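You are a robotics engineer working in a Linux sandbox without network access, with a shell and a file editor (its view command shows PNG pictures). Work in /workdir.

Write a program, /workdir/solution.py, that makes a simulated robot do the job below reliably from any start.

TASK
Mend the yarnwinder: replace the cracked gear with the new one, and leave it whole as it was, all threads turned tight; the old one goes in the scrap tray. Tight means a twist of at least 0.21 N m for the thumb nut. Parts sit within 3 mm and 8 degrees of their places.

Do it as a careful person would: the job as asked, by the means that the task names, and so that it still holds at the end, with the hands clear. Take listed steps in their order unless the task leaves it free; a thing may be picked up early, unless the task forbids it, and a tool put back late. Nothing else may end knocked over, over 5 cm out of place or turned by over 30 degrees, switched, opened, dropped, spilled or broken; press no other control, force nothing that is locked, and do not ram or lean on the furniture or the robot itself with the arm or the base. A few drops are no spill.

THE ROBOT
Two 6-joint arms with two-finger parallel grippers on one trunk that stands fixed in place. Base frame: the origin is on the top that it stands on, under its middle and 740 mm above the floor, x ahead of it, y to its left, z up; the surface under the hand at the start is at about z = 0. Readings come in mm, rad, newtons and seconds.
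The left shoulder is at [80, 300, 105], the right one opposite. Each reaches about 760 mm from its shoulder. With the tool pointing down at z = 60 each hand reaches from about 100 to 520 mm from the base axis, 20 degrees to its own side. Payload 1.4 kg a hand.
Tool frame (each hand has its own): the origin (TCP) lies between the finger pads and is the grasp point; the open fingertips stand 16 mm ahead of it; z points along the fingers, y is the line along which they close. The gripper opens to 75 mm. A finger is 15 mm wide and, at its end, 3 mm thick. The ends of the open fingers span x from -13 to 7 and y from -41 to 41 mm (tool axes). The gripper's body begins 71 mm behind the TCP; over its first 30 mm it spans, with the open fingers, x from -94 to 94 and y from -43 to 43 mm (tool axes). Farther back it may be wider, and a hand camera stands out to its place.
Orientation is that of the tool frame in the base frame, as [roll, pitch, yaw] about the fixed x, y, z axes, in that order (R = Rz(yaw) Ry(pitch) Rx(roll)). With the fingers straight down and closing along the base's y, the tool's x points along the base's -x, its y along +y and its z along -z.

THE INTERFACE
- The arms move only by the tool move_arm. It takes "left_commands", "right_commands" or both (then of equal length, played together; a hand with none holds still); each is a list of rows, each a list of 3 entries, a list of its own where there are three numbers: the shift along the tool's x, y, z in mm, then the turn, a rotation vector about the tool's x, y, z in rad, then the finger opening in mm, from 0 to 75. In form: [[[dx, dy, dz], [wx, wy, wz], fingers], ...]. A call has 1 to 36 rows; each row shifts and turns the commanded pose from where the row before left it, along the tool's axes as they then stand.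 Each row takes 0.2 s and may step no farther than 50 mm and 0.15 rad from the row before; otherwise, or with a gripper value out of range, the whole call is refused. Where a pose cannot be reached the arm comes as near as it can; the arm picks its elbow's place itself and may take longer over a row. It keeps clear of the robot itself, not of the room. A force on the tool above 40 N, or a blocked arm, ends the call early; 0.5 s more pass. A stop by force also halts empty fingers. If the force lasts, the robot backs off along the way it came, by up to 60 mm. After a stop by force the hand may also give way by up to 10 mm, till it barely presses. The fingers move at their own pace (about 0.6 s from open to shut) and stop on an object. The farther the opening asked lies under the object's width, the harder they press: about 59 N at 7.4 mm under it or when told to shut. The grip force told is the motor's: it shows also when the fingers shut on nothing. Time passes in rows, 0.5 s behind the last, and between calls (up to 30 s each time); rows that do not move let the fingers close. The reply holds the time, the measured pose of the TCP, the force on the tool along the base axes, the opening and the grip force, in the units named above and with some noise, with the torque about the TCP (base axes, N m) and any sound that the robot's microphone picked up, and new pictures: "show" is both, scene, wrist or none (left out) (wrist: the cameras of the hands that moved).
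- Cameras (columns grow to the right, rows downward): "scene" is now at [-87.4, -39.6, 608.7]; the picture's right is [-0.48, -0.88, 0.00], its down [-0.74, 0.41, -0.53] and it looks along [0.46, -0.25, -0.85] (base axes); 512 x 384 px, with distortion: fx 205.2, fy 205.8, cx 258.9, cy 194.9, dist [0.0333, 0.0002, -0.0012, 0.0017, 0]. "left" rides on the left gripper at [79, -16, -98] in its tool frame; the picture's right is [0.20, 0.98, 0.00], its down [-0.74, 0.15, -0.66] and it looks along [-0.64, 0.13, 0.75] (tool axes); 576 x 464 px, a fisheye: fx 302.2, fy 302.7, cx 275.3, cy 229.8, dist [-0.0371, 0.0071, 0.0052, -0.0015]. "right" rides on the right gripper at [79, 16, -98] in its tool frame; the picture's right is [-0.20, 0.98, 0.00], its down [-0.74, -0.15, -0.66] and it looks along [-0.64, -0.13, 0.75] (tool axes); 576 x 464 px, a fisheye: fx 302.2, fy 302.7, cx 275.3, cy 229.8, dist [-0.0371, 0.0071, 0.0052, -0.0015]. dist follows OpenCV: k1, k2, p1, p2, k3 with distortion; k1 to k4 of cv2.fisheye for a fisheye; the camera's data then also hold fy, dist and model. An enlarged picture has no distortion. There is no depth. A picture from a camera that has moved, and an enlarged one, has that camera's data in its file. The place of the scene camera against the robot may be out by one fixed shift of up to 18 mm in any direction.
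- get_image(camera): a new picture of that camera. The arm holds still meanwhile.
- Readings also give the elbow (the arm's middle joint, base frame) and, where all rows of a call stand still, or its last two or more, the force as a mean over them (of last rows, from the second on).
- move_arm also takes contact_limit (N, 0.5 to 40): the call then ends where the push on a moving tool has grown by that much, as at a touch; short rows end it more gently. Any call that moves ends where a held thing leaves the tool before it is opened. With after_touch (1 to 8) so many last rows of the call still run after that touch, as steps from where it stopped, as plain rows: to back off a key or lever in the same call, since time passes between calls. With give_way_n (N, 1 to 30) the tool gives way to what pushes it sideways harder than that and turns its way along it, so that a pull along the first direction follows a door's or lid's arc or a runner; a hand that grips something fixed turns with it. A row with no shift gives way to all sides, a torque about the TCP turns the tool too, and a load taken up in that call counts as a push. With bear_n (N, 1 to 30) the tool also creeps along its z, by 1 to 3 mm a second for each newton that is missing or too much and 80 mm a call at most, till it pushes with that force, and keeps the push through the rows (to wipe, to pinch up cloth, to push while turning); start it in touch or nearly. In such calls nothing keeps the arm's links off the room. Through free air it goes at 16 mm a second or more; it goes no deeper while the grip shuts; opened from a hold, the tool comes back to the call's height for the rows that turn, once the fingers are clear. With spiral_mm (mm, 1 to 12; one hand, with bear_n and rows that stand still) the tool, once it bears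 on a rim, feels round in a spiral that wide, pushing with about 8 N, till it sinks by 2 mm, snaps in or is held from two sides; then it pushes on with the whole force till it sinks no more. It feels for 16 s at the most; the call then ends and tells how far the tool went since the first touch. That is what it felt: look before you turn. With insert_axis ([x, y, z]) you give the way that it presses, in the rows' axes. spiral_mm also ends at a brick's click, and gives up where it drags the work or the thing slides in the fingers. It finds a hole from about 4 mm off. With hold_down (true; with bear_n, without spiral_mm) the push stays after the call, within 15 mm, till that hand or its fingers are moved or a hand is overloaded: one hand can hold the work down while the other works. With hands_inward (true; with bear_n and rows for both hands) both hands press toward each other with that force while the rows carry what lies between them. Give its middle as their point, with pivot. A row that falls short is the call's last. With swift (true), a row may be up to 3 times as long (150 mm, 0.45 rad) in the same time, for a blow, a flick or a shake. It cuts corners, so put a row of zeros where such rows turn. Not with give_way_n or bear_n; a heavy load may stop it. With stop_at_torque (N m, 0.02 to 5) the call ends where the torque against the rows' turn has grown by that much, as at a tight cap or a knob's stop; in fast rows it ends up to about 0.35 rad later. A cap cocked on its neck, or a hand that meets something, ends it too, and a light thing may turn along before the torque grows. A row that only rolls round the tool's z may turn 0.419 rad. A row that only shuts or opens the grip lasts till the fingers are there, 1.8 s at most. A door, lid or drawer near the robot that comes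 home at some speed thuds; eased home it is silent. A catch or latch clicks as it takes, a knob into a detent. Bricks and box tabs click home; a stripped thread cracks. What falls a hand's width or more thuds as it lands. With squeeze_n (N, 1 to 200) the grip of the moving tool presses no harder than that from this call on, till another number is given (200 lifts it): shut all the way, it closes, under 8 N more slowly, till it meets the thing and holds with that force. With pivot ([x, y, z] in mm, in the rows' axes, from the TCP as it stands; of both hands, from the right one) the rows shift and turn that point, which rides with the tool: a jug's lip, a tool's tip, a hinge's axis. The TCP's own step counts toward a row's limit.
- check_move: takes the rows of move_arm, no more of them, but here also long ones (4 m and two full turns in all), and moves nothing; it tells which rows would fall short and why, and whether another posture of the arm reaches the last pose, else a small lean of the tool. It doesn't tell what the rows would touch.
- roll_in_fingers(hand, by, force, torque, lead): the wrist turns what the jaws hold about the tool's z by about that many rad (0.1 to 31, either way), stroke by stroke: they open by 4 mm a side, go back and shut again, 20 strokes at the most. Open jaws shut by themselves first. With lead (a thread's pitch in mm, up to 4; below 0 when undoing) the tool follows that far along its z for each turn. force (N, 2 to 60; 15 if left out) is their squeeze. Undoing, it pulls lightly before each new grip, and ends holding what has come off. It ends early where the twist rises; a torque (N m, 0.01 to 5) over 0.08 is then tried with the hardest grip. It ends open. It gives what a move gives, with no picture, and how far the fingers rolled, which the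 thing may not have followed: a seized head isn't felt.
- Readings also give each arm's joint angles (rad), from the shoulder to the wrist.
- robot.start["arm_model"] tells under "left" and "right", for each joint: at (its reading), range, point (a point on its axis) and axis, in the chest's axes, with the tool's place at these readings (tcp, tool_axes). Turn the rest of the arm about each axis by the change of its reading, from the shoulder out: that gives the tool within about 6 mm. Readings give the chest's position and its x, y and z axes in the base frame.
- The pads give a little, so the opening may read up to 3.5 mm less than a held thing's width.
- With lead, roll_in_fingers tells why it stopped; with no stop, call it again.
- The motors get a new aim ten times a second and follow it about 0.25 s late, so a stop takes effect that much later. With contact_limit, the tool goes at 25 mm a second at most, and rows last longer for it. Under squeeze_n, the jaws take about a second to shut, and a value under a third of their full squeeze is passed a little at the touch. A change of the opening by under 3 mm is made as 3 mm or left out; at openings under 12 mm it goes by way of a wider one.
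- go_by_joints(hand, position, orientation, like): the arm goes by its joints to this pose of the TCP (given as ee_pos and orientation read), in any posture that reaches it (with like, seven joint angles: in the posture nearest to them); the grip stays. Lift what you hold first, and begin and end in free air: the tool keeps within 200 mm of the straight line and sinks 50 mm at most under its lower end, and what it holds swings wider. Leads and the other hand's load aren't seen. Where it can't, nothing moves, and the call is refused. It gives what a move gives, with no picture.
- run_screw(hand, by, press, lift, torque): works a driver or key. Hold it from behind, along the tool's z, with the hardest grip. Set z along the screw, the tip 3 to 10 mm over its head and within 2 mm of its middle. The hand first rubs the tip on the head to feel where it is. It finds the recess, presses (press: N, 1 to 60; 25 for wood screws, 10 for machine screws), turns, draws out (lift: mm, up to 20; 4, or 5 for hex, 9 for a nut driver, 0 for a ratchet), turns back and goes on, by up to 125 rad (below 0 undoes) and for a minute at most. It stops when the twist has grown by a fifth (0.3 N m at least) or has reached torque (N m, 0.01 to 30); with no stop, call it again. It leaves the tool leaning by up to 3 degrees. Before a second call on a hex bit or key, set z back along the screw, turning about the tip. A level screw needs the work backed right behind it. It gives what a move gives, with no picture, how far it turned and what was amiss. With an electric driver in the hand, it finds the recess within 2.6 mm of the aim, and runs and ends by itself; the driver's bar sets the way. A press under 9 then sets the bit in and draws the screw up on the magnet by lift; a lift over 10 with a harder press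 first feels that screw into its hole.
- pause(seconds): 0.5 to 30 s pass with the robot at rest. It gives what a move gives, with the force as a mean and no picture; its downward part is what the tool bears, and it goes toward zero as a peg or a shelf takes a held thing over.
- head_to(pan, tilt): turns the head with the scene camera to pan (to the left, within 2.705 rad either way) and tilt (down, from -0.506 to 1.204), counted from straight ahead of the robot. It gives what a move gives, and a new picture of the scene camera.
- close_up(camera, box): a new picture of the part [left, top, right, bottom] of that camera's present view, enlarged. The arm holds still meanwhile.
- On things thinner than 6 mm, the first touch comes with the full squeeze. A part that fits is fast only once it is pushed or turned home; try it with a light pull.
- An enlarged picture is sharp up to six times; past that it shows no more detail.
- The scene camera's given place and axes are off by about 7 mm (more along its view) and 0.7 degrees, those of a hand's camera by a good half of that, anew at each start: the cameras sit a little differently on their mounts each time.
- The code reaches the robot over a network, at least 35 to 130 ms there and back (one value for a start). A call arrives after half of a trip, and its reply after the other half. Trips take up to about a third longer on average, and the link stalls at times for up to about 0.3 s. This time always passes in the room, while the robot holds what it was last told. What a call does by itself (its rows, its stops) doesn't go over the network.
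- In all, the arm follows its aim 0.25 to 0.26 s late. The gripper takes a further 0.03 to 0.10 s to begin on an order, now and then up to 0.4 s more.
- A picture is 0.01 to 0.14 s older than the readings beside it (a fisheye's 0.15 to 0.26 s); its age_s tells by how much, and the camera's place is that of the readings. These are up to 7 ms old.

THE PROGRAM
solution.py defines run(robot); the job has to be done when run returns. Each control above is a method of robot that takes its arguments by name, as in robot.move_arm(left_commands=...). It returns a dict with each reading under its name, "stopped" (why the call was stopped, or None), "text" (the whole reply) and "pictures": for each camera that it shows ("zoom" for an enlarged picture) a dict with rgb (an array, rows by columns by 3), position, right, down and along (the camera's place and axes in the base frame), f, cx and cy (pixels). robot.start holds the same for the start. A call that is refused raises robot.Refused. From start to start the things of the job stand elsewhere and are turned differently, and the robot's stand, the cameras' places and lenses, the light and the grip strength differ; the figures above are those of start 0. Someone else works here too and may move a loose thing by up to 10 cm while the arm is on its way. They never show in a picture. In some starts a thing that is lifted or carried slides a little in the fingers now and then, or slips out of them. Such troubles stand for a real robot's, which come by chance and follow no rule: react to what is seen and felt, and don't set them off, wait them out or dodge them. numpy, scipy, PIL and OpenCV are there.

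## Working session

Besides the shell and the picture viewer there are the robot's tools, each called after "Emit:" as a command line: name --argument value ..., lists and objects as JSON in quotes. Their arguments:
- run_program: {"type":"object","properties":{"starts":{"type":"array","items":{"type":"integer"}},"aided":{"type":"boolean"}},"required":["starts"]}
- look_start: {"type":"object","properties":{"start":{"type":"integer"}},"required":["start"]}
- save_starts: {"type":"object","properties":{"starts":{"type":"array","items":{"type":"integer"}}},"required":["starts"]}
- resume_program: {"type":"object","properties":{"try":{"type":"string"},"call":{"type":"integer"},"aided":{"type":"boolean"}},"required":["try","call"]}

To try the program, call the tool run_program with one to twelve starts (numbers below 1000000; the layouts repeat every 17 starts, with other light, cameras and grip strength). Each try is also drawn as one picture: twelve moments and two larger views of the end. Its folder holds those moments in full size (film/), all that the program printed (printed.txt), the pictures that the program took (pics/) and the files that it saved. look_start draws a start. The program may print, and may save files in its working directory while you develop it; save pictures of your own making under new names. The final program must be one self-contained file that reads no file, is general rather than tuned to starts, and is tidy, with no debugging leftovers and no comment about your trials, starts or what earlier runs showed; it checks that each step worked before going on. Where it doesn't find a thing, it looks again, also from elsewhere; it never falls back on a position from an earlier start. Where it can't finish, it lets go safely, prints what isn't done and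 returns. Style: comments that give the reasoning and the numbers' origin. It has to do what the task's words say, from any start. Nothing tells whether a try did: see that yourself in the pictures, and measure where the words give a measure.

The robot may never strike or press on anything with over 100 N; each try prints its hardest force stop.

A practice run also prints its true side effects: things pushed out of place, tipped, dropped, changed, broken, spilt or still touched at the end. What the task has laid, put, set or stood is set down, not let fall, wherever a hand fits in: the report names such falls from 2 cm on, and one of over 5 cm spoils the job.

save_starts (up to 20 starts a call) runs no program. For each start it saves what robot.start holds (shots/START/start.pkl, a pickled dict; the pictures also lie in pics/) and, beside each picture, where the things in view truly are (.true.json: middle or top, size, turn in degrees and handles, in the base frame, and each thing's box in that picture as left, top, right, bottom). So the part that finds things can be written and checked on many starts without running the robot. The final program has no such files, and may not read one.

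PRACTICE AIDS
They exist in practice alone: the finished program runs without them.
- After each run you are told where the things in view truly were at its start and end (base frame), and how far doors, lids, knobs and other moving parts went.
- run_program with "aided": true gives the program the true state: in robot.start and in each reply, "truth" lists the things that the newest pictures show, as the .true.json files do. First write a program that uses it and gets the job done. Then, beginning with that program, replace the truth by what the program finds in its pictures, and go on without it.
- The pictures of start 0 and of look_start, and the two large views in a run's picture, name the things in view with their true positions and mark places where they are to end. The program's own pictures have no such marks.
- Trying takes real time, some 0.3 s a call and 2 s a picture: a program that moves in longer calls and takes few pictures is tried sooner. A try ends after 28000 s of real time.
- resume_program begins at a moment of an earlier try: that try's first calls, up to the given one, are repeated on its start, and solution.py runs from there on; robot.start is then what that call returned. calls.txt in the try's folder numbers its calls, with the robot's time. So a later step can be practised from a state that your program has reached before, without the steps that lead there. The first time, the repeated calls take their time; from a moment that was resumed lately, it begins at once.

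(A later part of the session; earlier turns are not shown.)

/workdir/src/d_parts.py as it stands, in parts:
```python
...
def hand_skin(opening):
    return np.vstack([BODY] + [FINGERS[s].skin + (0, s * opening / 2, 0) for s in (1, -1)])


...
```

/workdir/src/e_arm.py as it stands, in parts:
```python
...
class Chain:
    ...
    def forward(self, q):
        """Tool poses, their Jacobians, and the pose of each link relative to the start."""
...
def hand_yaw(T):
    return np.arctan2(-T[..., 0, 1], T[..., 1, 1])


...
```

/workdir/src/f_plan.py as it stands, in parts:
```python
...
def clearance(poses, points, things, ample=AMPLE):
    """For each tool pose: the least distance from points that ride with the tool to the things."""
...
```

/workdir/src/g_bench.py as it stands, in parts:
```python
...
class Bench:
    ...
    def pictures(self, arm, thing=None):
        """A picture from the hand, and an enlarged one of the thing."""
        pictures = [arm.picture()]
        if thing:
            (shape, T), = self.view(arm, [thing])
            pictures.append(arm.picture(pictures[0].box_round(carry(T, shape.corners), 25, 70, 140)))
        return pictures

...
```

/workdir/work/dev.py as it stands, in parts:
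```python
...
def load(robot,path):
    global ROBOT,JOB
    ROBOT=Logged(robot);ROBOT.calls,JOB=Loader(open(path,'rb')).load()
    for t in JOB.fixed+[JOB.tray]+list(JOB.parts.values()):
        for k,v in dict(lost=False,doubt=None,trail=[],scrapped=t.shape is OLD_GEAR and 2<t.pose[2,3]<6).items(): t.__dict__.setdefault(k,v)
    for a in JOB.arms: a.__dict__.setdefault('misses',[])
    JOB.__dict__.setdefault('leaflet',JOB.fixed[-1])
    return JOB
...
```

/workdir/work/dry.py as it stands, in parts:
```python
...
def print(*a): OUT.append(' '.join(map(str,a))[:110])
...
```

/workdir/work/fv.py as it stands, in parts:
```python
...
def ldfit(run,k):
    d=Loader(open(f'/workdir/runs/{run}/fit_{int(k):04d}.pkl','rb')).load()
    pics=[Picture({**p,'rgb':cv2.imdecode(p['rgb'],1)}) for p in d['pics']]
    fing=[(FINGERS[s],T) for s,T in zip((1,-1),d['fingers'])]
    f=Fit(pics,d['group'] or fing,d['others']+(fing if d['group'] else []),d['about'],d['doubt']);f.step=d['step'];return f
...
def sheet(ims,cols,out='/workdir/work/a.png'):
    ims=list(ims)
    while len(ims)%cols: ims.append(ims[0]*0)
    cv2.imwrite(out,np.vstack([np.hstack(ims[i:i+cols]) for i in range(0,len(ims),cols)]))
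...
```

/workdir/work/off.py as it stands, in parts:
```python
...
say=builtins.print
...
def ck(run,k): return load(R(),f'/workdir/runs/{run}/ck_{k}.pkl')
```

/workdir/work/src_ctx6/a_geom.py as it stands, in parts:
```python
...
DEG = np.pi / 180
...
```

```bash
cd /workdir; head -c 2500 runs/027_start24/log.txt | grep -v fit | tail -15; cat work/off.py; cat > work/t16.py <<'E'
import pickle,re,collections,numpy as np
out,ql,rl=pickle.load(open('/workdir/runs/027_start24/map.pkl','rb'))
c=collections.Counter(re.sub(r'[-\d.]+','#',t)[:170] for _,_,t in out)
for k,v in c.most_common(12): print(v,k)
E
python3 work/t16.py
```

```text
winder error [-14.35  -8.28   0.     0.     0.     0.58]
   travel     #4 t6 l [200.9 469.7 155.1] yaw 50 lean 10 r-c [ 0.2  1.  -0.   0.1  0.1  0.2] F [2. 2. 1.] Mz 0.07 w 75.0
   travel     #5 t9 r [ 197.5 -465.8  154.5] yaw -50 lean 10 r-c [-1.1  0.6 -0.3  0.1  0.2 -0.1] F [-1.  1. -2.] Mz -0.07 w 75.0
every row is in reach
every row is in reach
every row is in reach
every row is in reach
every row is in reach
right hand would fall short: row 2 (row 2: the arm would meet the other arm; short by 36.0 mm and 0.017 rad; no clear posture reaches the last pose from here; it does with the tool turned by [0.175, 0.175, 0.087] rad about the base axes)
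"""offline helper: exec current src + dev harness, load checkpoints"""
import sys,glob,time,os
os.chdir('/workdir')
for _f in sorted(glob.glob('/workdir/src/[a-w]_*.py'))+['/workdir/work/dev.py']: exec(compile(open(_f).read(),_f,'exec'))
say=builtins.print
class R: Refused=Exception;start={}
def ck(run,k): return load(R(),f'/workdir/runs/{run}/ck_{k}.pkl')
371 every row is in reach
45 right hand would fall short: row # (row #: the arm would meet the robot's body; short by # mm and # rad; no clear posture reaches the last pose from here; it does with th
23 right hand would fall short: row # (row #: the arm would meet the robot's body; short by # mm and # rad; no clear posture reaches the last pose from here)
11 right hand would fall short: row # (row #: the arm would meet the robot's body; short by # mm and # rad; another posture of the arm reaches the last pose)
7 right hand would fall short: row # (row #: the arm would meet the other arm; short by # mm and # rad; no clear posture reaches the last pose from here; it does with the t
2 right hand would fall short: row # (row #: the arm would meet the other arm; short by # mm and # rad; no clear posture reaches the last pose from here)
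```

```bash
cd /workdir; cat > work/t16.py <<'E'
exec(open('/workdir/work/off.py').read())
import re
out,ql,rl=pickle.load(open('/workdir/runs/027_start24/map.pkl','rb'))
job=ck('026_start24','03');arm=job.arms[0]
T=np.array([o[0] for o in out]);q=np.array([o[1] for o in out]);txt=[o[2] for o in out]
body=np.array(["robot's body" in t for t in txt]);oth=np.array(["other arm" in t for t in txt])
room=clearance(T,hand_skin(40),[job.fixed[0]],200.)
_,_,links=arm.chain.forward(q)
J=np.stack([ (l[:,:3,:3]@p)+l[:,:3,3] for l,p in zip(links,arm.chain.point)],1)
say(arm.chain.point)
for k in np.argsort(-room):
    if (body[k] or oth[k]) and room[k]>-5: say('B' if body[k] else 'O',T[k,:3,3].round(),'yaw %d lean %d'%(hand_yaw(T[k])/DEG,np.arccos(-T[k,2,2])/DEG+.5),'room %.0f'%room[k],re.findall(r'short by ([\d.]+)',txt[k]),J[k,2].round(),J[k,3].round(),J[k,4].round())
say('ok with small room',np.sort(room[~body&~oth])[:30].round())
E
python3 work/t16.py
```

```text
[[  60.  -300.1   64. ]
 [  80.  -300.   104.9]
 [  98.8 -299.9  368.3]
 [ 351.1 -298.6  370.7]
 [ 391.1 -298.4  297. ]
 [ 351.9 -298.4  261.4]]
B [ 85. 156.  55.] yaw -158 lean 10 room 33 ['9.0'] [ 65. -97. 295.] [ 71. 155. 300.] [ 72. 190. 224.]
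O [ 53. 179. 135.] yaw 127 lean 20 room 32 ['33.0'] [ 61. -89. 287.] [ 63. 147. 377.] [ 63. 205. 317.]
B [ 47. 122.  17.] yaw -7 lean 30 room 26 ['144.0'] [  34. -107.  302.] [  1. 139. 256.] [ -3. 166. 177.]
B [131. 201.  55.] yaw 45 lean 20 room 18 ['16.0'] [ 87. -80. 275.] [117. 170. 297.] [124. 228. 237.]
B [136. 155.  18.] yaw 73 lean 0 room 15 ['9.0'] [105. -49. 225.] [148. 197. 258.] [155. 236. 184.]
O [ 63. 153.  95.] yaw 136 lean 10 room 15 ['16.0'] [ 57. -94. 292.] [ 53. 154. 340.] [ 52. 202. 271.]
B [112. 197.  55.] yaw 43 lean 20 room 9 ['29.0'] [ 78. -84. 280.] [ 99. 167. 297.] [104. 225. 236.]
O [142. 224.  54.] yaw 36 lean 30 room 7 ['8.0'] [ 80. -80. 276.] [103. 171. 289.] [109. 234. 234.]
O [142. 203.  17.] yaw 164 lean 30 room 7 ['6.0'] [124. -52. 223.] [186. 190. 257.] [196. 229. 183.]
O [116. 204.  95.] yaw 53 lean 20 room 5 ['10.0'] [ 82. -70. 264.] [105. 170. 337.] [111. 229. 278.]
B [ 77. 172.  17.] yaw 28 lean 30 room 1 ['36.0'] [  51. -114.  310.] [ 39. 132. 254.] [ 36. 188. 192.]
O [ 67. 180. 135.] yaw 45 lean 20 room -3 ['36.0'] [ 58. -82. 279.] [ 56. 151. 378.] [ 56. 207. 316.]
B [ 99. 188.  18.] yaw 17 lean 20 room -3 ['44.0'] [ 71. -78. 274.] [ 84. 174. 262.] [ 86. 222. 194.]
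ok with small room [-54. -53. -53. -52. -51. -51. -51. -51. -51. -51. -51. -51. -50. -50. -50. -50. -49. -49. -49. -49. -49. -49. -48. -48. -48. -47. -46. -46. -45. -44.]
```

```bash
cd /workdir; cat >> work/t16.py <<'E'
say()
d4=np.linalg.norm(J[:,4,:2]-(60,300),axis=1);d3=np.linalg.norm(J[:,3,:2]-(60,300),axis=1)
seg=J[:,2,None]+(J[:,4]-J[:,2])[:,None]*np.linspace(0,1,10)[:,None];dp=np.linalg.norm(seg[...,:2]-(10,0),axis=2).min(1)
for k in np.argsort(d4)[:60]:
    if room[k]>0: say('B' if body[k] else 'O' if oth[k] else '.','d4 %.0f z4 %.0f d3 %.0f dp %.0f room %.0f'%(d4[k],J[k,4,2],d3[k],dp[k],room[k]))
say()
for k in np.argsort(dp)[:70]:
    if room[k]>0: say('B' if body[k] else 'O' if oth[k] else '.','d4 %.0f z4 %.0f d3 %.0f dp %.0f room %.0f'%(d4[k],J[k,4,2],d3[k],dp[k],room[k]),T[k,:3,3].round())
E
python3 work/t16.py | tail -n +22
```

```text
O d4 82 z4 234 d3 136 dp 77 room 7
O d4 87 z4 278 d3 137 dp 78 room 5
B d4 87 z4 236 d3 138 dp 75 room 9
O d4 95 z4 317 d3 153 dp 53 room 32
B d4 97 z4 237 d3 142 dp 86 room 18
O d4 98 z4 271 d3 146 dp 45 room 15
. d4 107 z4 196 d3 158 dp 51 room 13
. d4 109 z4 278 d3 179 dp 58 room 7
B d4 111 z4 224 d3 145 dp 57 room 33
B d4 114 z4 192 d3 169 dp 38 room 1
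B d4 115 z4 184 d3 135 dp 102 room 15
. d4 123 z4 221 d3 152 dp 96 room 45
. d4 123 z4 261 d3 160 dp 77 room 44
. d4 128 z4 221 d3 157 dp 98 room 49
. d4 128 z4 184 d3 159 dp 96 room 43
. d4 132 z4 183 d3 172 dp 66 room 34
. d4 133 z4 184 d3 154 dp 110 room 44
. d4 133 z4 279 d3 197 dp 86 room 4
. d4 133 z4 184 d3 169 dp 23 room 24
. d4 140 z4 278 d3 188 dp 98 room 10
. d4 141 z4 184 d3 175 dp 89 room 53
. d4 142 z4 184 d3 181 dp 62 room 38
. d4 143 z4 225 d3 179 dp 72 room 34
. d4 144 z4 190 d3 180 dp 84 room 36
. d4 144 z4 239 d3 176 dp 119 room 43
. d4 144 z4 261 d3 183 dp 64 room 32
. d4 147 z4 221 d3 170 dp 113 room 62
. d4 147 z4 236 d3 201 dp 80 room 37
B d4 148 z4 177 d3 171 dp 17 room 26
. d4 148 z4 196 d3 167 dp 121 room 30
. d4 150 z4 270 d3 192 dp 86 room 52
. d4 151 z4 224 d3 186 dp 48 room 15
. d4 151 z4 224 d3 191 dp 98 room 31

B d4 148 z4 177 d3 171 dp 17 room 26 [ 47. 122.  17.]
. d4 133 z4 184 d3 169 dp 23 room 24 [ 51. 117.  18.]
B d4 114 z4 192 d3 169 dp 38 room 1 [ 77. 172.  17.]
. d4 158 z4 221 d3 197 dp 43 room 2 [80. 74. 55.]
O d4 98 z4 271 d3 146 dp 45 room 15 [ 63. 153.  95.]
. d4 151 z4 224 d3 186 dp 48 room 15 [ 71. 107.  55.]
. d4 107 z4 196 d3 158 dp 51 room 13 [ 67. 141.  18.]
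. d4 169 z4 268 d3 212 dp 53 room 4 [77. 87. 95.]
O d4 95 z4 317 d3 153 dp 53 room 32 [ 53. 179. 135.]
B d4 111 z4 224 d3 145 dp 57 room 33 [ 85. 156.  55.]
. d4 109 z4 278 d3 179 dp 58 room 7 [ 53. 198.  94.]
. d4 142 z4 184 d3 181 dp 62 room 38 [114.  96.  18.]
. d4 144 z4 261 d3 183 dp 64 room 32 [110.  86.  95.]
```

```bash
cd /workdir; for f in runs/01[5-9]_*/log.txt runs/023_*/log.txt runs/026_*/log.txt; do grep -H -A40 "slipped out" $f | grep "LOST\|FOUND" | cut -c1-170 | head -4; done; cat src/c_fit.py
```

```text
runs/023_start18/log.txt-   LOST right nut at [ 186. -467.   39.]
runs/023_start18/log.txt-   FOUND right nut [ 172.1 -419.7   -3.5] est-true [ -92.3 -160.4 -100. ] yaw 154.4/130 tilt 7.1/2
runs/023_start18/log.txt-   LOST bridge bar at [ 205. -119.   91.]
runs/023_start18/log.txt-   FOUND bridge bar [ 179. -115.    0.] est-true [-84.3  18.5 -56.5] yaw 1.9/0 tilt 0.0/0
runs/023_start23/log.txt-   LOST yarn cone at [ 310. -386.   40.]
runs/023_start23/log.txt-   FOUND yarn cone [ 340.3 -394.7    0. ] est-true [-0.   0.2 -0.9] yaw 23.0/-46 tilt 0.0/0
runs/023_start24/log.txt-   LOST crank at [201. -84.  70.]
runs/023_start24/log.txt-   FOUND crank [206.1 -86.8  70.9] est-true [ 0.2 -0.2  0.1] yaw -1.2/-2 tilt 4.3/5
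runs/023_start24/log.txt-   LOST crank at [202. -84.  70.]
runs/023_start24/log.txt-   FOUND crank [206.  -86.9  71. ] est-true [ 0.2 -0.6  0.1] yaw -3.0/-4 tilt 4.6/6
runs/026_start34/log.txt-   LOST cracked gear at [ 243. -210.  109.]
runs/026_start42/log.txt-   LOST new gear at [299. -82. 104.]
runs/026_start42/log.txt-   FOUND new gear [299.6 -82.1  19.8] est-true [-0.  -0.  -0.2] yaw -26.3/-71 tilt 0.2/0


# ---------------------------------------------------------------- fitting shapes to pictures

BLURS = (1.3, 2.0, 3.0, 4.5, 7.0)


def spread(shift, turn):
    """Covariance of a pose from its standard deviations (mm and degrees; one number or three)."""
    return np.diag(np.r_[np.ones(3) * shift, np.ones(3) * turn * DEG] ** 2 + np.r_[[1e-6] * 3, [1e-10] * 3])


class Fit:
    """Moves a rigid group of things until its outline lies on the edges in pictures from one viewpoint.

    group and others are lists of (shape, pose in the camera's frame). The unknown is a step about the
    frame `about` (in the camera's frame too) whose prior has the covariance `doubt`.
    """

    def __init__(self, pictures, group, others, about, doubt, creases=False):
        self.pictures, self.group, self.others = pictures, group, others
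        self.about, self.doubt, self.creases = about, doubt, creases
        self.step = np.zeros(6)
        self.information, self.pull = np.zeros((6, 6)), np.zeros(6)
        self.quality, self.length = 0.0, 0.0

    def motion(self, step=None):
        step = self.step if step is None else step
        return self.about @ pose(step[:3], step[3:]) @ inv(self.about)

    def outlines(self, picture, most):
        things = [(shape, self.motion() @ T) for shape, T in self.group] + self.others
        lines = [(Outline(picture, things, k, self.creases, most), T) for k, (_, T) in enumerate(self.group)]
        return [(line, T) for line, T in lines if len(line.point) > 1]

    def search(self, count=500):
        """Draws steps from the prior, then ever nearer to the best ones, and tries them on ever sharper edges."""
        rng = np.random.default_rng(0)
        root = np.linalg.cholesky(self.doubt)
        steps, width = 1.2 * rng.standard_normal((2 * count, 6)) @ root.T, 1.0
        steps[0] = 0
        while True:
            lines = self.outlines(self.pictures[0], 120 // len(self.group) + 40)
            if not lines:
                return self
            weight = sum(line.weight.sum() for line, _ in lines)
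            # How far, in pixels, this round's steps scatter the edges.
            scatter = width * np.sqrt(sum(line.weight @ line.shift(self.motion() @ T, self.motion(self.step + d) @ T) ** 2
                                          for line, T in lines for d in root.T) / weight)
            blur = BLURS[min(np.searchsorted(BLURS, scatter / 4), len(BLURS) - 1)]
            motions = self.about @ poses_of(steps) @ inv(self.about)
            score = sum(line.agreement(motions @ T, blur, self.motion() @ T) for line, T in lines) / weight
            best = steps[np.argsort(0.003 * (np.linalg.solve(root, steps.T) ** 2).sum(0) - score)[:count // 25]]
            self.step = best[0]
            if scatter < 2.5:
                return self
            width *= 0.45
            steps = np.vstack([best, np.repeat(best, 25, 0) + width * rng.standard_normal((25 * len(best), 6)) @ root.T])

    def refine(self, reaches=(7, 5, 4, 3, 3)):
        """Robust least squares; reaches are the search ranges in pixels of the first picture."""
        prior = np.linalg.inv(self.doubt)
        for reach in reaches:
            lines = []
            for picture in self.pictures:
                wide = reach * max(1.0, picture.f[0] / self.pictures[0].f[0]) ** 0.75
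                for line, T in self.outlines(picture, 500):
                    line.match(self.motion() @ T, wide)
                    lines.append((line, T, wide))
            if not lines:
                self.quality = self.length = 0.0
                return self
            scale = np.concatenate([line.scale for line, _, _ in lines])
            weight = np.concatenate([line.weight for line, _, _ in lines])
            found = np.concatenate([line.found for line, _, _ in lines])
            outward = np.concatenate([line.outward for line, _, _ in lines])
            outlier = np.concatenate([np.full(len(line.scale), wide / 2.5) for line, _, wide in lines])
            # An edge is good to 0.4 px and the model to 0.2 mm; errors are alike over some five points.
            variance = 5 * (0.4 ** 2 + (0.2 * scale) ** 2)

            def misfit(step):
                motion = self.motion(step)
                return np.concatenate([line.misfit(motion @ T) for line, T, _ in lines])

            for _ in range(3):
                r = misfit(self.step)
                J = np.array([(misfit(self.step + d) - r) / d.sum() for d in np.diag([1e-2] * 3 + [1e-4] * 3)])
                w = weight * found / variance / (1 + (r / outlier) ** 2) ** 2
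                # Blur and the model also make a whole outline some 0.3 mm too wide or narrow, which tells nothing.
                swell = 0.3 * scale * outward
                Jw = J * w - np.outer(J @ (w * swell), w * swell) / (1 + w @ swell ** 2)
                self.information = Jw @ J.T
                self.pull = self.information @ self.step - Jw @ r
                self.step = np.linalg.solve(self.information + prior, self.pull)
            good = weight * found * (np.abs(misfit(self.step)) < np.maximum(1.2, 0.7 * scale))
            self.length, self.quality = good.sum(), good.sum() / weight.sum()
        return self

    def surprise(self):
        """The step's size in standard deviations of the prior."""
        return np.sqrt(self.step @ np.linalg.solve(self.doubt, self.step))
```

```bash
cd /workdir; cat src/b_shape.py
```

```text
# ---------------------------------------------------------------- shapes

# Typical RGB of each material. Only their ratios are used, so light and colour cast drop out.
COLOURS = {
    "table": (160, 156, 140), "beech": (172, 138, 76), "walnut": (105, 68, 44), "steel": (135, 128, 115),
    "brass": (150, 105, 22), "red": (135, 36, 30), "knob": (170, 135, 78), "green": (66, 130, 70),
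    "blue": (38, 72, 112), "black": (52, 50, 46), "ochre": (135, 108, 36), "orange": (180, 72, 18),
    "slate": (75, 77, 73), "finger": (48, 46, 42), "bore": (60, 44, 32),
}
MATERIALS = list(COLOURS)
# Log colour as two hue axes and brightness; shading changes brightness, so that counts less.
HUE_AXES = np.array([[0.707, -0.707, 0], [0.408, 0.408, -0.816], [0.2, 0.2, 0.2]])
DARK = 12.0  # added before the logarithm, to keep the grain of dark pixels down
TONES = np.log(np.array([COLOURS[m] for m in MATERIALS]) + DARK) @ HUE_AXES.T


def turned(profile, x=0.0, y=0.0, sides=32, phase=0.0):
    """Corners of a convex lathe shape with the profile [(radius, z), ...]."""
    a = phase + np.arange(sides) * 2 * np.pi / sides
    return np.vstack([np.c_[x + r * np.cos(a), y + r * np.sin(a), np.full(sides, z)] for r, z in profile])


def block(x0, x1, y0, y1, z0, z1, bevel=0.0):
    """Corners of a box with bevelled edges."""
    out = []
    for sx, sy, sz in np.ndindex(2, 2, 2):
        corner = np.array([(x0, x1)[sx], (y0, y1)[sy], (z0, z1)[sz]], float)
        inward = bevel * (1 - 2 * np.array([sx, sy, sz]))
        out += [corner + inward * keep for keep in 1 - np.eye(3)]
    return np.array(out)


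def teeth(count, sections, phase=0.0):
    """One convex piece a tooth, from its corners (radius, half width, z)."""
    one = [(r, side * w, z) for r, w, z in sections for side in (1, -1)]
    return [carry(upright(yaw=phase + 2 * np.pi * i / count), one) for i in range(count)]


def skin(corners, spacing):
    """Points all over a convex piece, about `spacing` apart."""
    hull = ConvexHull(corners)
    points = [hull.points[hull.vertices]]
    for a, b, c in hull.points[hull.simplices]:
        n = int(2 * np.ptp([a, b, c], axis=0).max() / spacing) + 1
        i, j = np.triu_indices(n + 1)
        points.append(a + np.outer(i, b - a) / n + np.outer(n - j, c - a) / n)
    points = np.vstack(points)
    return points[np.unique(np.round(points / spacing), axis=0, return_index=True)[1]]


def solid(corners):
    """The upright cylinder or the box round a piece: middle, half sizes and rounding of the corners."""
    middle, half = (corners.max(0) + corners.min(0)) / 2, np.ptp(corners, axis=0) / 2
    radius = np.hypot(*(corners - middle)[:, :2].T).max()
    if radius < 1.16 * half[:2].min():
        return middle, np.array([0, 0, half[2]]), radius
    return middle, half, 0.0


class Shape:
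    """A rigid thing made of convex pieces, with sample points along its edges.

    pieces: [(corners, material, trust)]; trust weighs the piece's edges, 0 lets it only hide things.
    bores: [(x, y, radius)], upright holes through a flat shape.
    bulk: coarser pieces to keep clear of, where the true ones are many.
    plain: the share of its outline that has to show in a picture for the thing to count as seen.
    """

    def __init__(self, pieces, bores=(), bulk=None, spacing=2.0, plain=0.6):
        self.plain = plain
        self.bulk = bulk or [piece[0] for piece in pieces]
        self.solids = [solid(corners) for corners in self.bulk]
        self.planes, self.material, balls, rows = [], [], [], []
        for corners, material, trust in pieces:
            hull = ConvexHull(corners)
            self.planes.append(np.unique(hull.equations.round(5), axis=0))
            self.material.append(MATERIALS.index(material))
            middle = (corners.max(0) + corners.min(0)) / 2
            balls.append(np.r_[middle, np.linalg.norm(corners - middle, axis=1).max()])
            if trust:
                rows += self._edge_rows(hull, spacing, trust)
        self.corners = np.vstack([piece[0] for piece in pieces])
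        self.balls, self.bores, self.height = np.array(balls), bores, self.corners[:, 2].max()
        for x, y, radius in bores:
            for a in np.linspace(0, 2 * np.pi, int(4 * np.pi * radius / spacing), endpoint=False):
                c, s = np.cos(a), np.sin(a)
                rows += [[x + radius * c, y + radius * s, z, -s, c, 0, *UP, *-UP, 1, 0.5] for z in (0, self.height)]
        rows = np.array(rows).reshape(-1, 14)
        self.point, self.tangent, self.face_a, self.face_b = np.split(rows[:, :12], 4, axis=1)
        self.sharp, self.trust = rows[:, 12] > 0, rows[:, 13]

    @staticmethod
    def _edge_rows(hull, spacing, trust):
        rows, normal = [], hull.equations[:, :3]
        for i, (corners, neighbours) in enumerate(zip(hull.simplices, hull.neighbors)):
            for k, j in enumerate(neighbours):
                bend = normal[i] @ normal[j]
                if j < i or bend > 0.99999:
                    continue
                a, b = hull.points[np.delete(corners, k)]
                length = np.linalg.norm(b - a)
                n = max(1, round(length / spacing))
                weight = trust * min(1.0, length / n / spacing)
                rows += [[*(a + (b - a) * (m + 0.5) / n), *((b - a) / length), *normal[i], *normal[j],
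                          bend < 0.8, weight] for m in range(n)]
        return rows

    @cached_property
    def skin(self):
        return np.vstack([skin(corners, 8.0) for corners in self.bulk])

    @cached_property
    def footprint(self):
        """Points of the shape's shadow from above, 3 mm over its foot."""
        points = np.c_[self.skin[:, :2], np.full(len(self.skin), 3)]
        return points[np.unique(np.round(points / 18), axis=0, return_index=True)[1]]

    def distance(self, points):
        """Signed distance of points (..., 3) from the bulk."""
        nearest = np.full(points.shape[:-1], np.inf)
        for middle, half, rounding in self.solids:
            x, y, z = np.moveaxis(np.abs(points - middle) - half, -1, 0)
            side = np.hypot(np.maximum(x, 0), np.maximum(y, 0)) + np.minimum(np.maximum(x, y), 0) - rounding
            distance = np.hypot(np.maximum(side, 0), np.maximum(z, 0)) + np.minimum(np.maximum(side, z), 0)
            nearest = np.minimum(nearest, distance)
        return nearest

    def cast(self, origin, rays):
        """Distance to the first piece along each ray (inf for none), and its material."""
        depth, material = np.full(len(rays), np.inf), np.zeros(len(rays), int)
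        to = self.balls[:, :3] - origin
        near = (to * to).sum(1) - (rays @ to.T) ** 2 < self.balls[:, 3] ** 2
        for k in np.flatnonzero(near.any(0)):
            i, planes = np.flatnonzero(near[:, k]), self.planes[k]
            slope = rays[i] @ planes[:, :3].T
            t = -(planes[:, :3] @ origin + planes[:, 3]) / np.where(slope == 0, 1e-12, slope)
            enter, leave = np.where(slope < 0, t, -np.inf).max(1), np.where(slope < 0, np.inf, t).min(1)
            hit = (enter < leave) & (enter > 0) & (enter < depth[i])
            depth[i[hit]], material[i[hit]] = enter[hit], self.material[k]
        for x, y, radius in self.bores:
            t = (np.array([[self.height], [0]]) - origin[2]) / np.minimum(rays[:, 2], -1e-6)
            enters, leaves = np.linalg.norm(origin[:2] - (x, y) + t[..., None] * rays[:, :2], axis=2) < radius + 0.1
            depth[enters], material[enters] = np.where(leaves, np.inf, t[1])[enters], MATERIALS.index("bore")
        return depth, material


def cast(things, rays):
    """Casts rays from the camera at things, a list of (shape, pose in the camera's frame).

    Gives depth, material and the index of the thing hit; whatever is not modelled counts as table.
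    """
    depth, material, owner = np.full(len(rays), np.inf), np.zeros(len(rays), int), np.full(len(rays), -1)
    for k, (shape, T) in enumerate(things):
        d, m = shape.cast(inv(T)[:3, 3], rays @ T[:3, :3])
        closer = d < depth
        depth[closer], material[closer], owner[closer] = d[closer], m[closer], k
    return depth, material, owner


class Outline:
    """The edges that a picture should show of things[k], with the change of colour across each."""

    def __init__(self, picture, things, k, creases=True, most=700):
        shape, T = things[k]
        self.picture = picture
        sight = shape.point - inv(T)[:3, 3]
        a, b = (sight * shape.face_a).sum(1) < 0, (sight * shape.face_b).sum(1) < 0
        i = np.flatnonzero((a != b) | (a & b & shape.sharp & creases))
        i = i[picture.shows(carry(T, shape.point[i]))]
        thinning = max(1.0, len(i) / most)
        i = i[np.arange(0, len(i) - 0.5, thinning).astype(int)]
        P, tangent = carry(T, shape.point[i]), shape.tangent[i] @ T[:3, :3].T
        across = np.cross(unit(P), tangent)
        foreshortening = np.linalg.norm(across, axis=1)
        across = unit(across)
        # Rays 0.8 mm to either side of an edge tell what meets there.
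        rays = unit(np.vstack([P, P - 0.8 * across, P + 0.8 * across]))
        depth, material, owner = (found.reshape(3, -1) for found in cast(things, rays))
        depth -= np.linalg.norm(P, axis=1)
        change = TONES[material[2]] - TONES[material[1]]
        coloured = np.linalg.norm(change, axis=1) > 0.15
        seen = (depth[0] > -0.7) & ((depth > -8) | (owner == k)).all(0) & (foreshortening > 0.3) & (coloured | creases)
        self.point, self.across = shape.point[i][seen], across[seen] @ T[:3, :3]
        self.outward = np.where(depth[2] > depth[1], 1.0, -1.0)[seen]
        self.change, self.coloured = unit(change[seen]), coloured[seen]
        self.weight = (thinning * shape.trust[i] * foreshortening * np.where(coloured, 1.0, 0.3))[seen]

    def pixels(self, T):
        """Each edge point's pixel, its unit normal there, and the pixels per mm across it."""
        px = self.picture.project(carry(T, self.point))
        step = self.picture.project(carry(T, self.point + 0.1 * self.across)) - px
        return px, unit(step), np.linalg.norm(step, axis=1) * 10

    def response(self, slope):
        """How well slopes of log colour (edge, ..., 3) agree with the expected edges."""
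        slope = slope @ HUE_AXES.T
        shape = (-1,) + (1,) * (slope.ndim - 2)
        along = (slope * self.change.reshape(shape + (3,))).sum(-1)
        return np.where(self.coloured.reshape(shape), along, np.abs(slope[..., 2]))

    def shift(self, T, U):
        """How many pixels each edge moves across itself when the thing goes from T to U."""
        px, normal, _ = self.pixels(T)
        return ((self.picture.project(carry(U, self.point)) - px) * normal).sum(1)

    def agreement(self, poses, blur, T):
        """For many poses of the thing near T at once: the summed edge strength under the outline."""
        normal = self.pixels(T)[1]
        P = np.einsum("kij,nj->nki", poses[:, :3, :3], self.point) + poses[:, :3, 3]
        px = self.picture.project(P)
        du, dv = (self.picture.at(px, image) for image in self.picture.slopes(blur))
        r = self.response(du * normal[:, None, :1] + dv * normal[:, None, 1:])
        return self.weight @ (np.tanh(r * blur / 0.12) * self.picture.shows(P))

    def match(self, T, reach):
        """Searches reach pixels to both sides of each edge; keeps where the best edge lies."""
        px, normal, self.scale = self.pixels(T)
        s = np.arange(-int(reach) - 3, int(reach) + 4)
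        line = px[:, None] + s[:, None] * normal[:, None]
        side = normal[:, None, ::-1] * (1, -1)
        profile = sum(self.picture.at(line + k * side) for k in (-1, 0, 1)) / 3
        slope = gaussian_filter1d(profile, 0.9, axis=1, order=1, mode="nearest")
        r = self.response(slope / (gaussian_filter1d(profile, 4, axis=1, mode="nearest") + DARK))
        peak = (r[:, 1:-1] >= r[:, :-2]) & (r[:, 1:-1] > r[:, 2:]) & (np.abs(s[1:-1]) <= reach + 0.5)
        j = 1 + (peak * np.maximum(r[:, 1:-1], 0) * np.exp(-0.5 * (s[1:-1] / (0.7 * reach)) ** 2)).argmax(1)
        n = np.arange(len(j))
        low, top, high = r[n, j - 1], r[n, j], r[n, j + 1]
        self.found = peak[n, j - 1] & (top > np.where(self.coloured, 0.025, 0.012))
        shift = s[j] + np.clip(0.5 * (low - high) / np.minimum(low - 2 * top + high, -1e-9), -1, 1)
        self.normal, self.target = normal, px + shift[:, None] * normal

    def misfit(self, T):
        """Distance in pixels from each edge point to the edge that match found for it."""
        return ((self.picture.project(carry(T, self.point)) - self.target) * self.normal).sum(1)
```

```bash
cd /workdir; grep -n "CAP" runs/025_start15/log.txt | head -20 | cut -c1-120; cat work/fv.py
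```

```text
5:      fit2 CAP q1.00 len59 [-1.3 -1.  -0.4 -0.   0.  -0. ]
8:      fit4 CAP q1.00 len115 [-0.   0.1 -0.1 -0.   0.  -0. ]
13:      fit6 CAP q1.00 len68 [-0.5  0.1 -0.2 -0.1 -0.6  0.2]
23:      fit8 CAP q0.85 len103 [-0.4  7.7  1.5 -5.3 -0.1  6.3]
24:      fit9 CAP q0.81 len102 [-0.7  9.8  1.9 -8.7  0.2  6. ]
25:      fit10 CAP q0.93 len117 [-1.3  4.7  1.4  3.4 -2.2 -0.6]
26:      fit11 CAP q0.88 len104 [ -4.3  -1.4   0.8 -30.4  -3.1  -2.4]
27:      fit12 CAP q0.94 len118 [-2.   3.1  0.9 -4.  -4.4 -0.8]
28:      fit13 CAP q0.90 len110 [ -5.1   0.4   0.8 -24.4  -1.5  -0.6]
32:      fit15 CAP q0.96 len120 [-0.8 -0.5 -0.1  0.   1.4 -0.5]
36:      fit17 CAP q0.92 len116 [ 0.3 -1.5  1.3 -2.2 -1.   0.3]
"""fv.py OUT run:fit run:fit ... : draws saved fits (last picture of each; add w for the wide one)"""
from vis import *
class Loader(pickle.Unpickler):
    def persistent_load(s,n): return globals()[n]
def ldfit(run,k):
    d=Loader(open(f'/workdir/runs/{run}/fit_{int(k):04d}.pkl','rb')).load()
    pics=[Picture({**p,'rgb':cv2.imdecode(p['rgb'],1)}) for p in d['pics']]
    fing=[(FINGERS[s],T) for s,T in zip((1,-1),d['fingers'])]
    f=Fit(pics,d['group'] or fing,d['others']+(fing if d['group'] else []),d['about'],d['doubt']);f.step=d['step'];return f
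def show(f,i=-1,step=None,size=576):
    m=f.motion(step);im=draw(f.pictures[i],[(s,m@T) for s,T in f.group]+f.others,1.0,creases=f.creases,which=range(len(f.group)))
    out=np.zeros((576,576,3),np.uint8);out[:im.shape[0],:im.shape[1]]=im;return cv2.resize(out,(size,size),interpolation=cv2.INTER_AREA)
def sheet(ims,cols,out='/workdir/work/a.png'):
    ims=list(ims)
    while len(ims)%cols: ims.append(ims[0]*0)
    cv2.imwrite(out,np.vstack([np.hstack(ims[i:i+cols]) for i in range(0,len(ims),cols)]))
if __name__=='__main__':
    ims=[]
    for a in sys.argv[1:]:
        r,k=a.split(':');im=show(ldfit(r,k.rstrip('w')),0 if k.endswith('w') else -1);cv2.putText(im,a,(4,16),0,0.5,(0,0,255),1);ims.append(im)
    sheet(ims,min(3,len(ims)))
```

```bash
cd /workdir/work; cat > t17.py <<'E'
from fv import *
ims=[]
for k in (4,6,12,15,17):
    f=ldfit('025_start15',k);im=f.pictures[-1].rgb.astype(np.float32)[...,::-1]
    ims.append(cv2.resize((255*(im/255)**0.6).astype(np.uint8),(400,400)))
sheet(ims,3)
E
python3 t17.py
```

```text
(no output)
```

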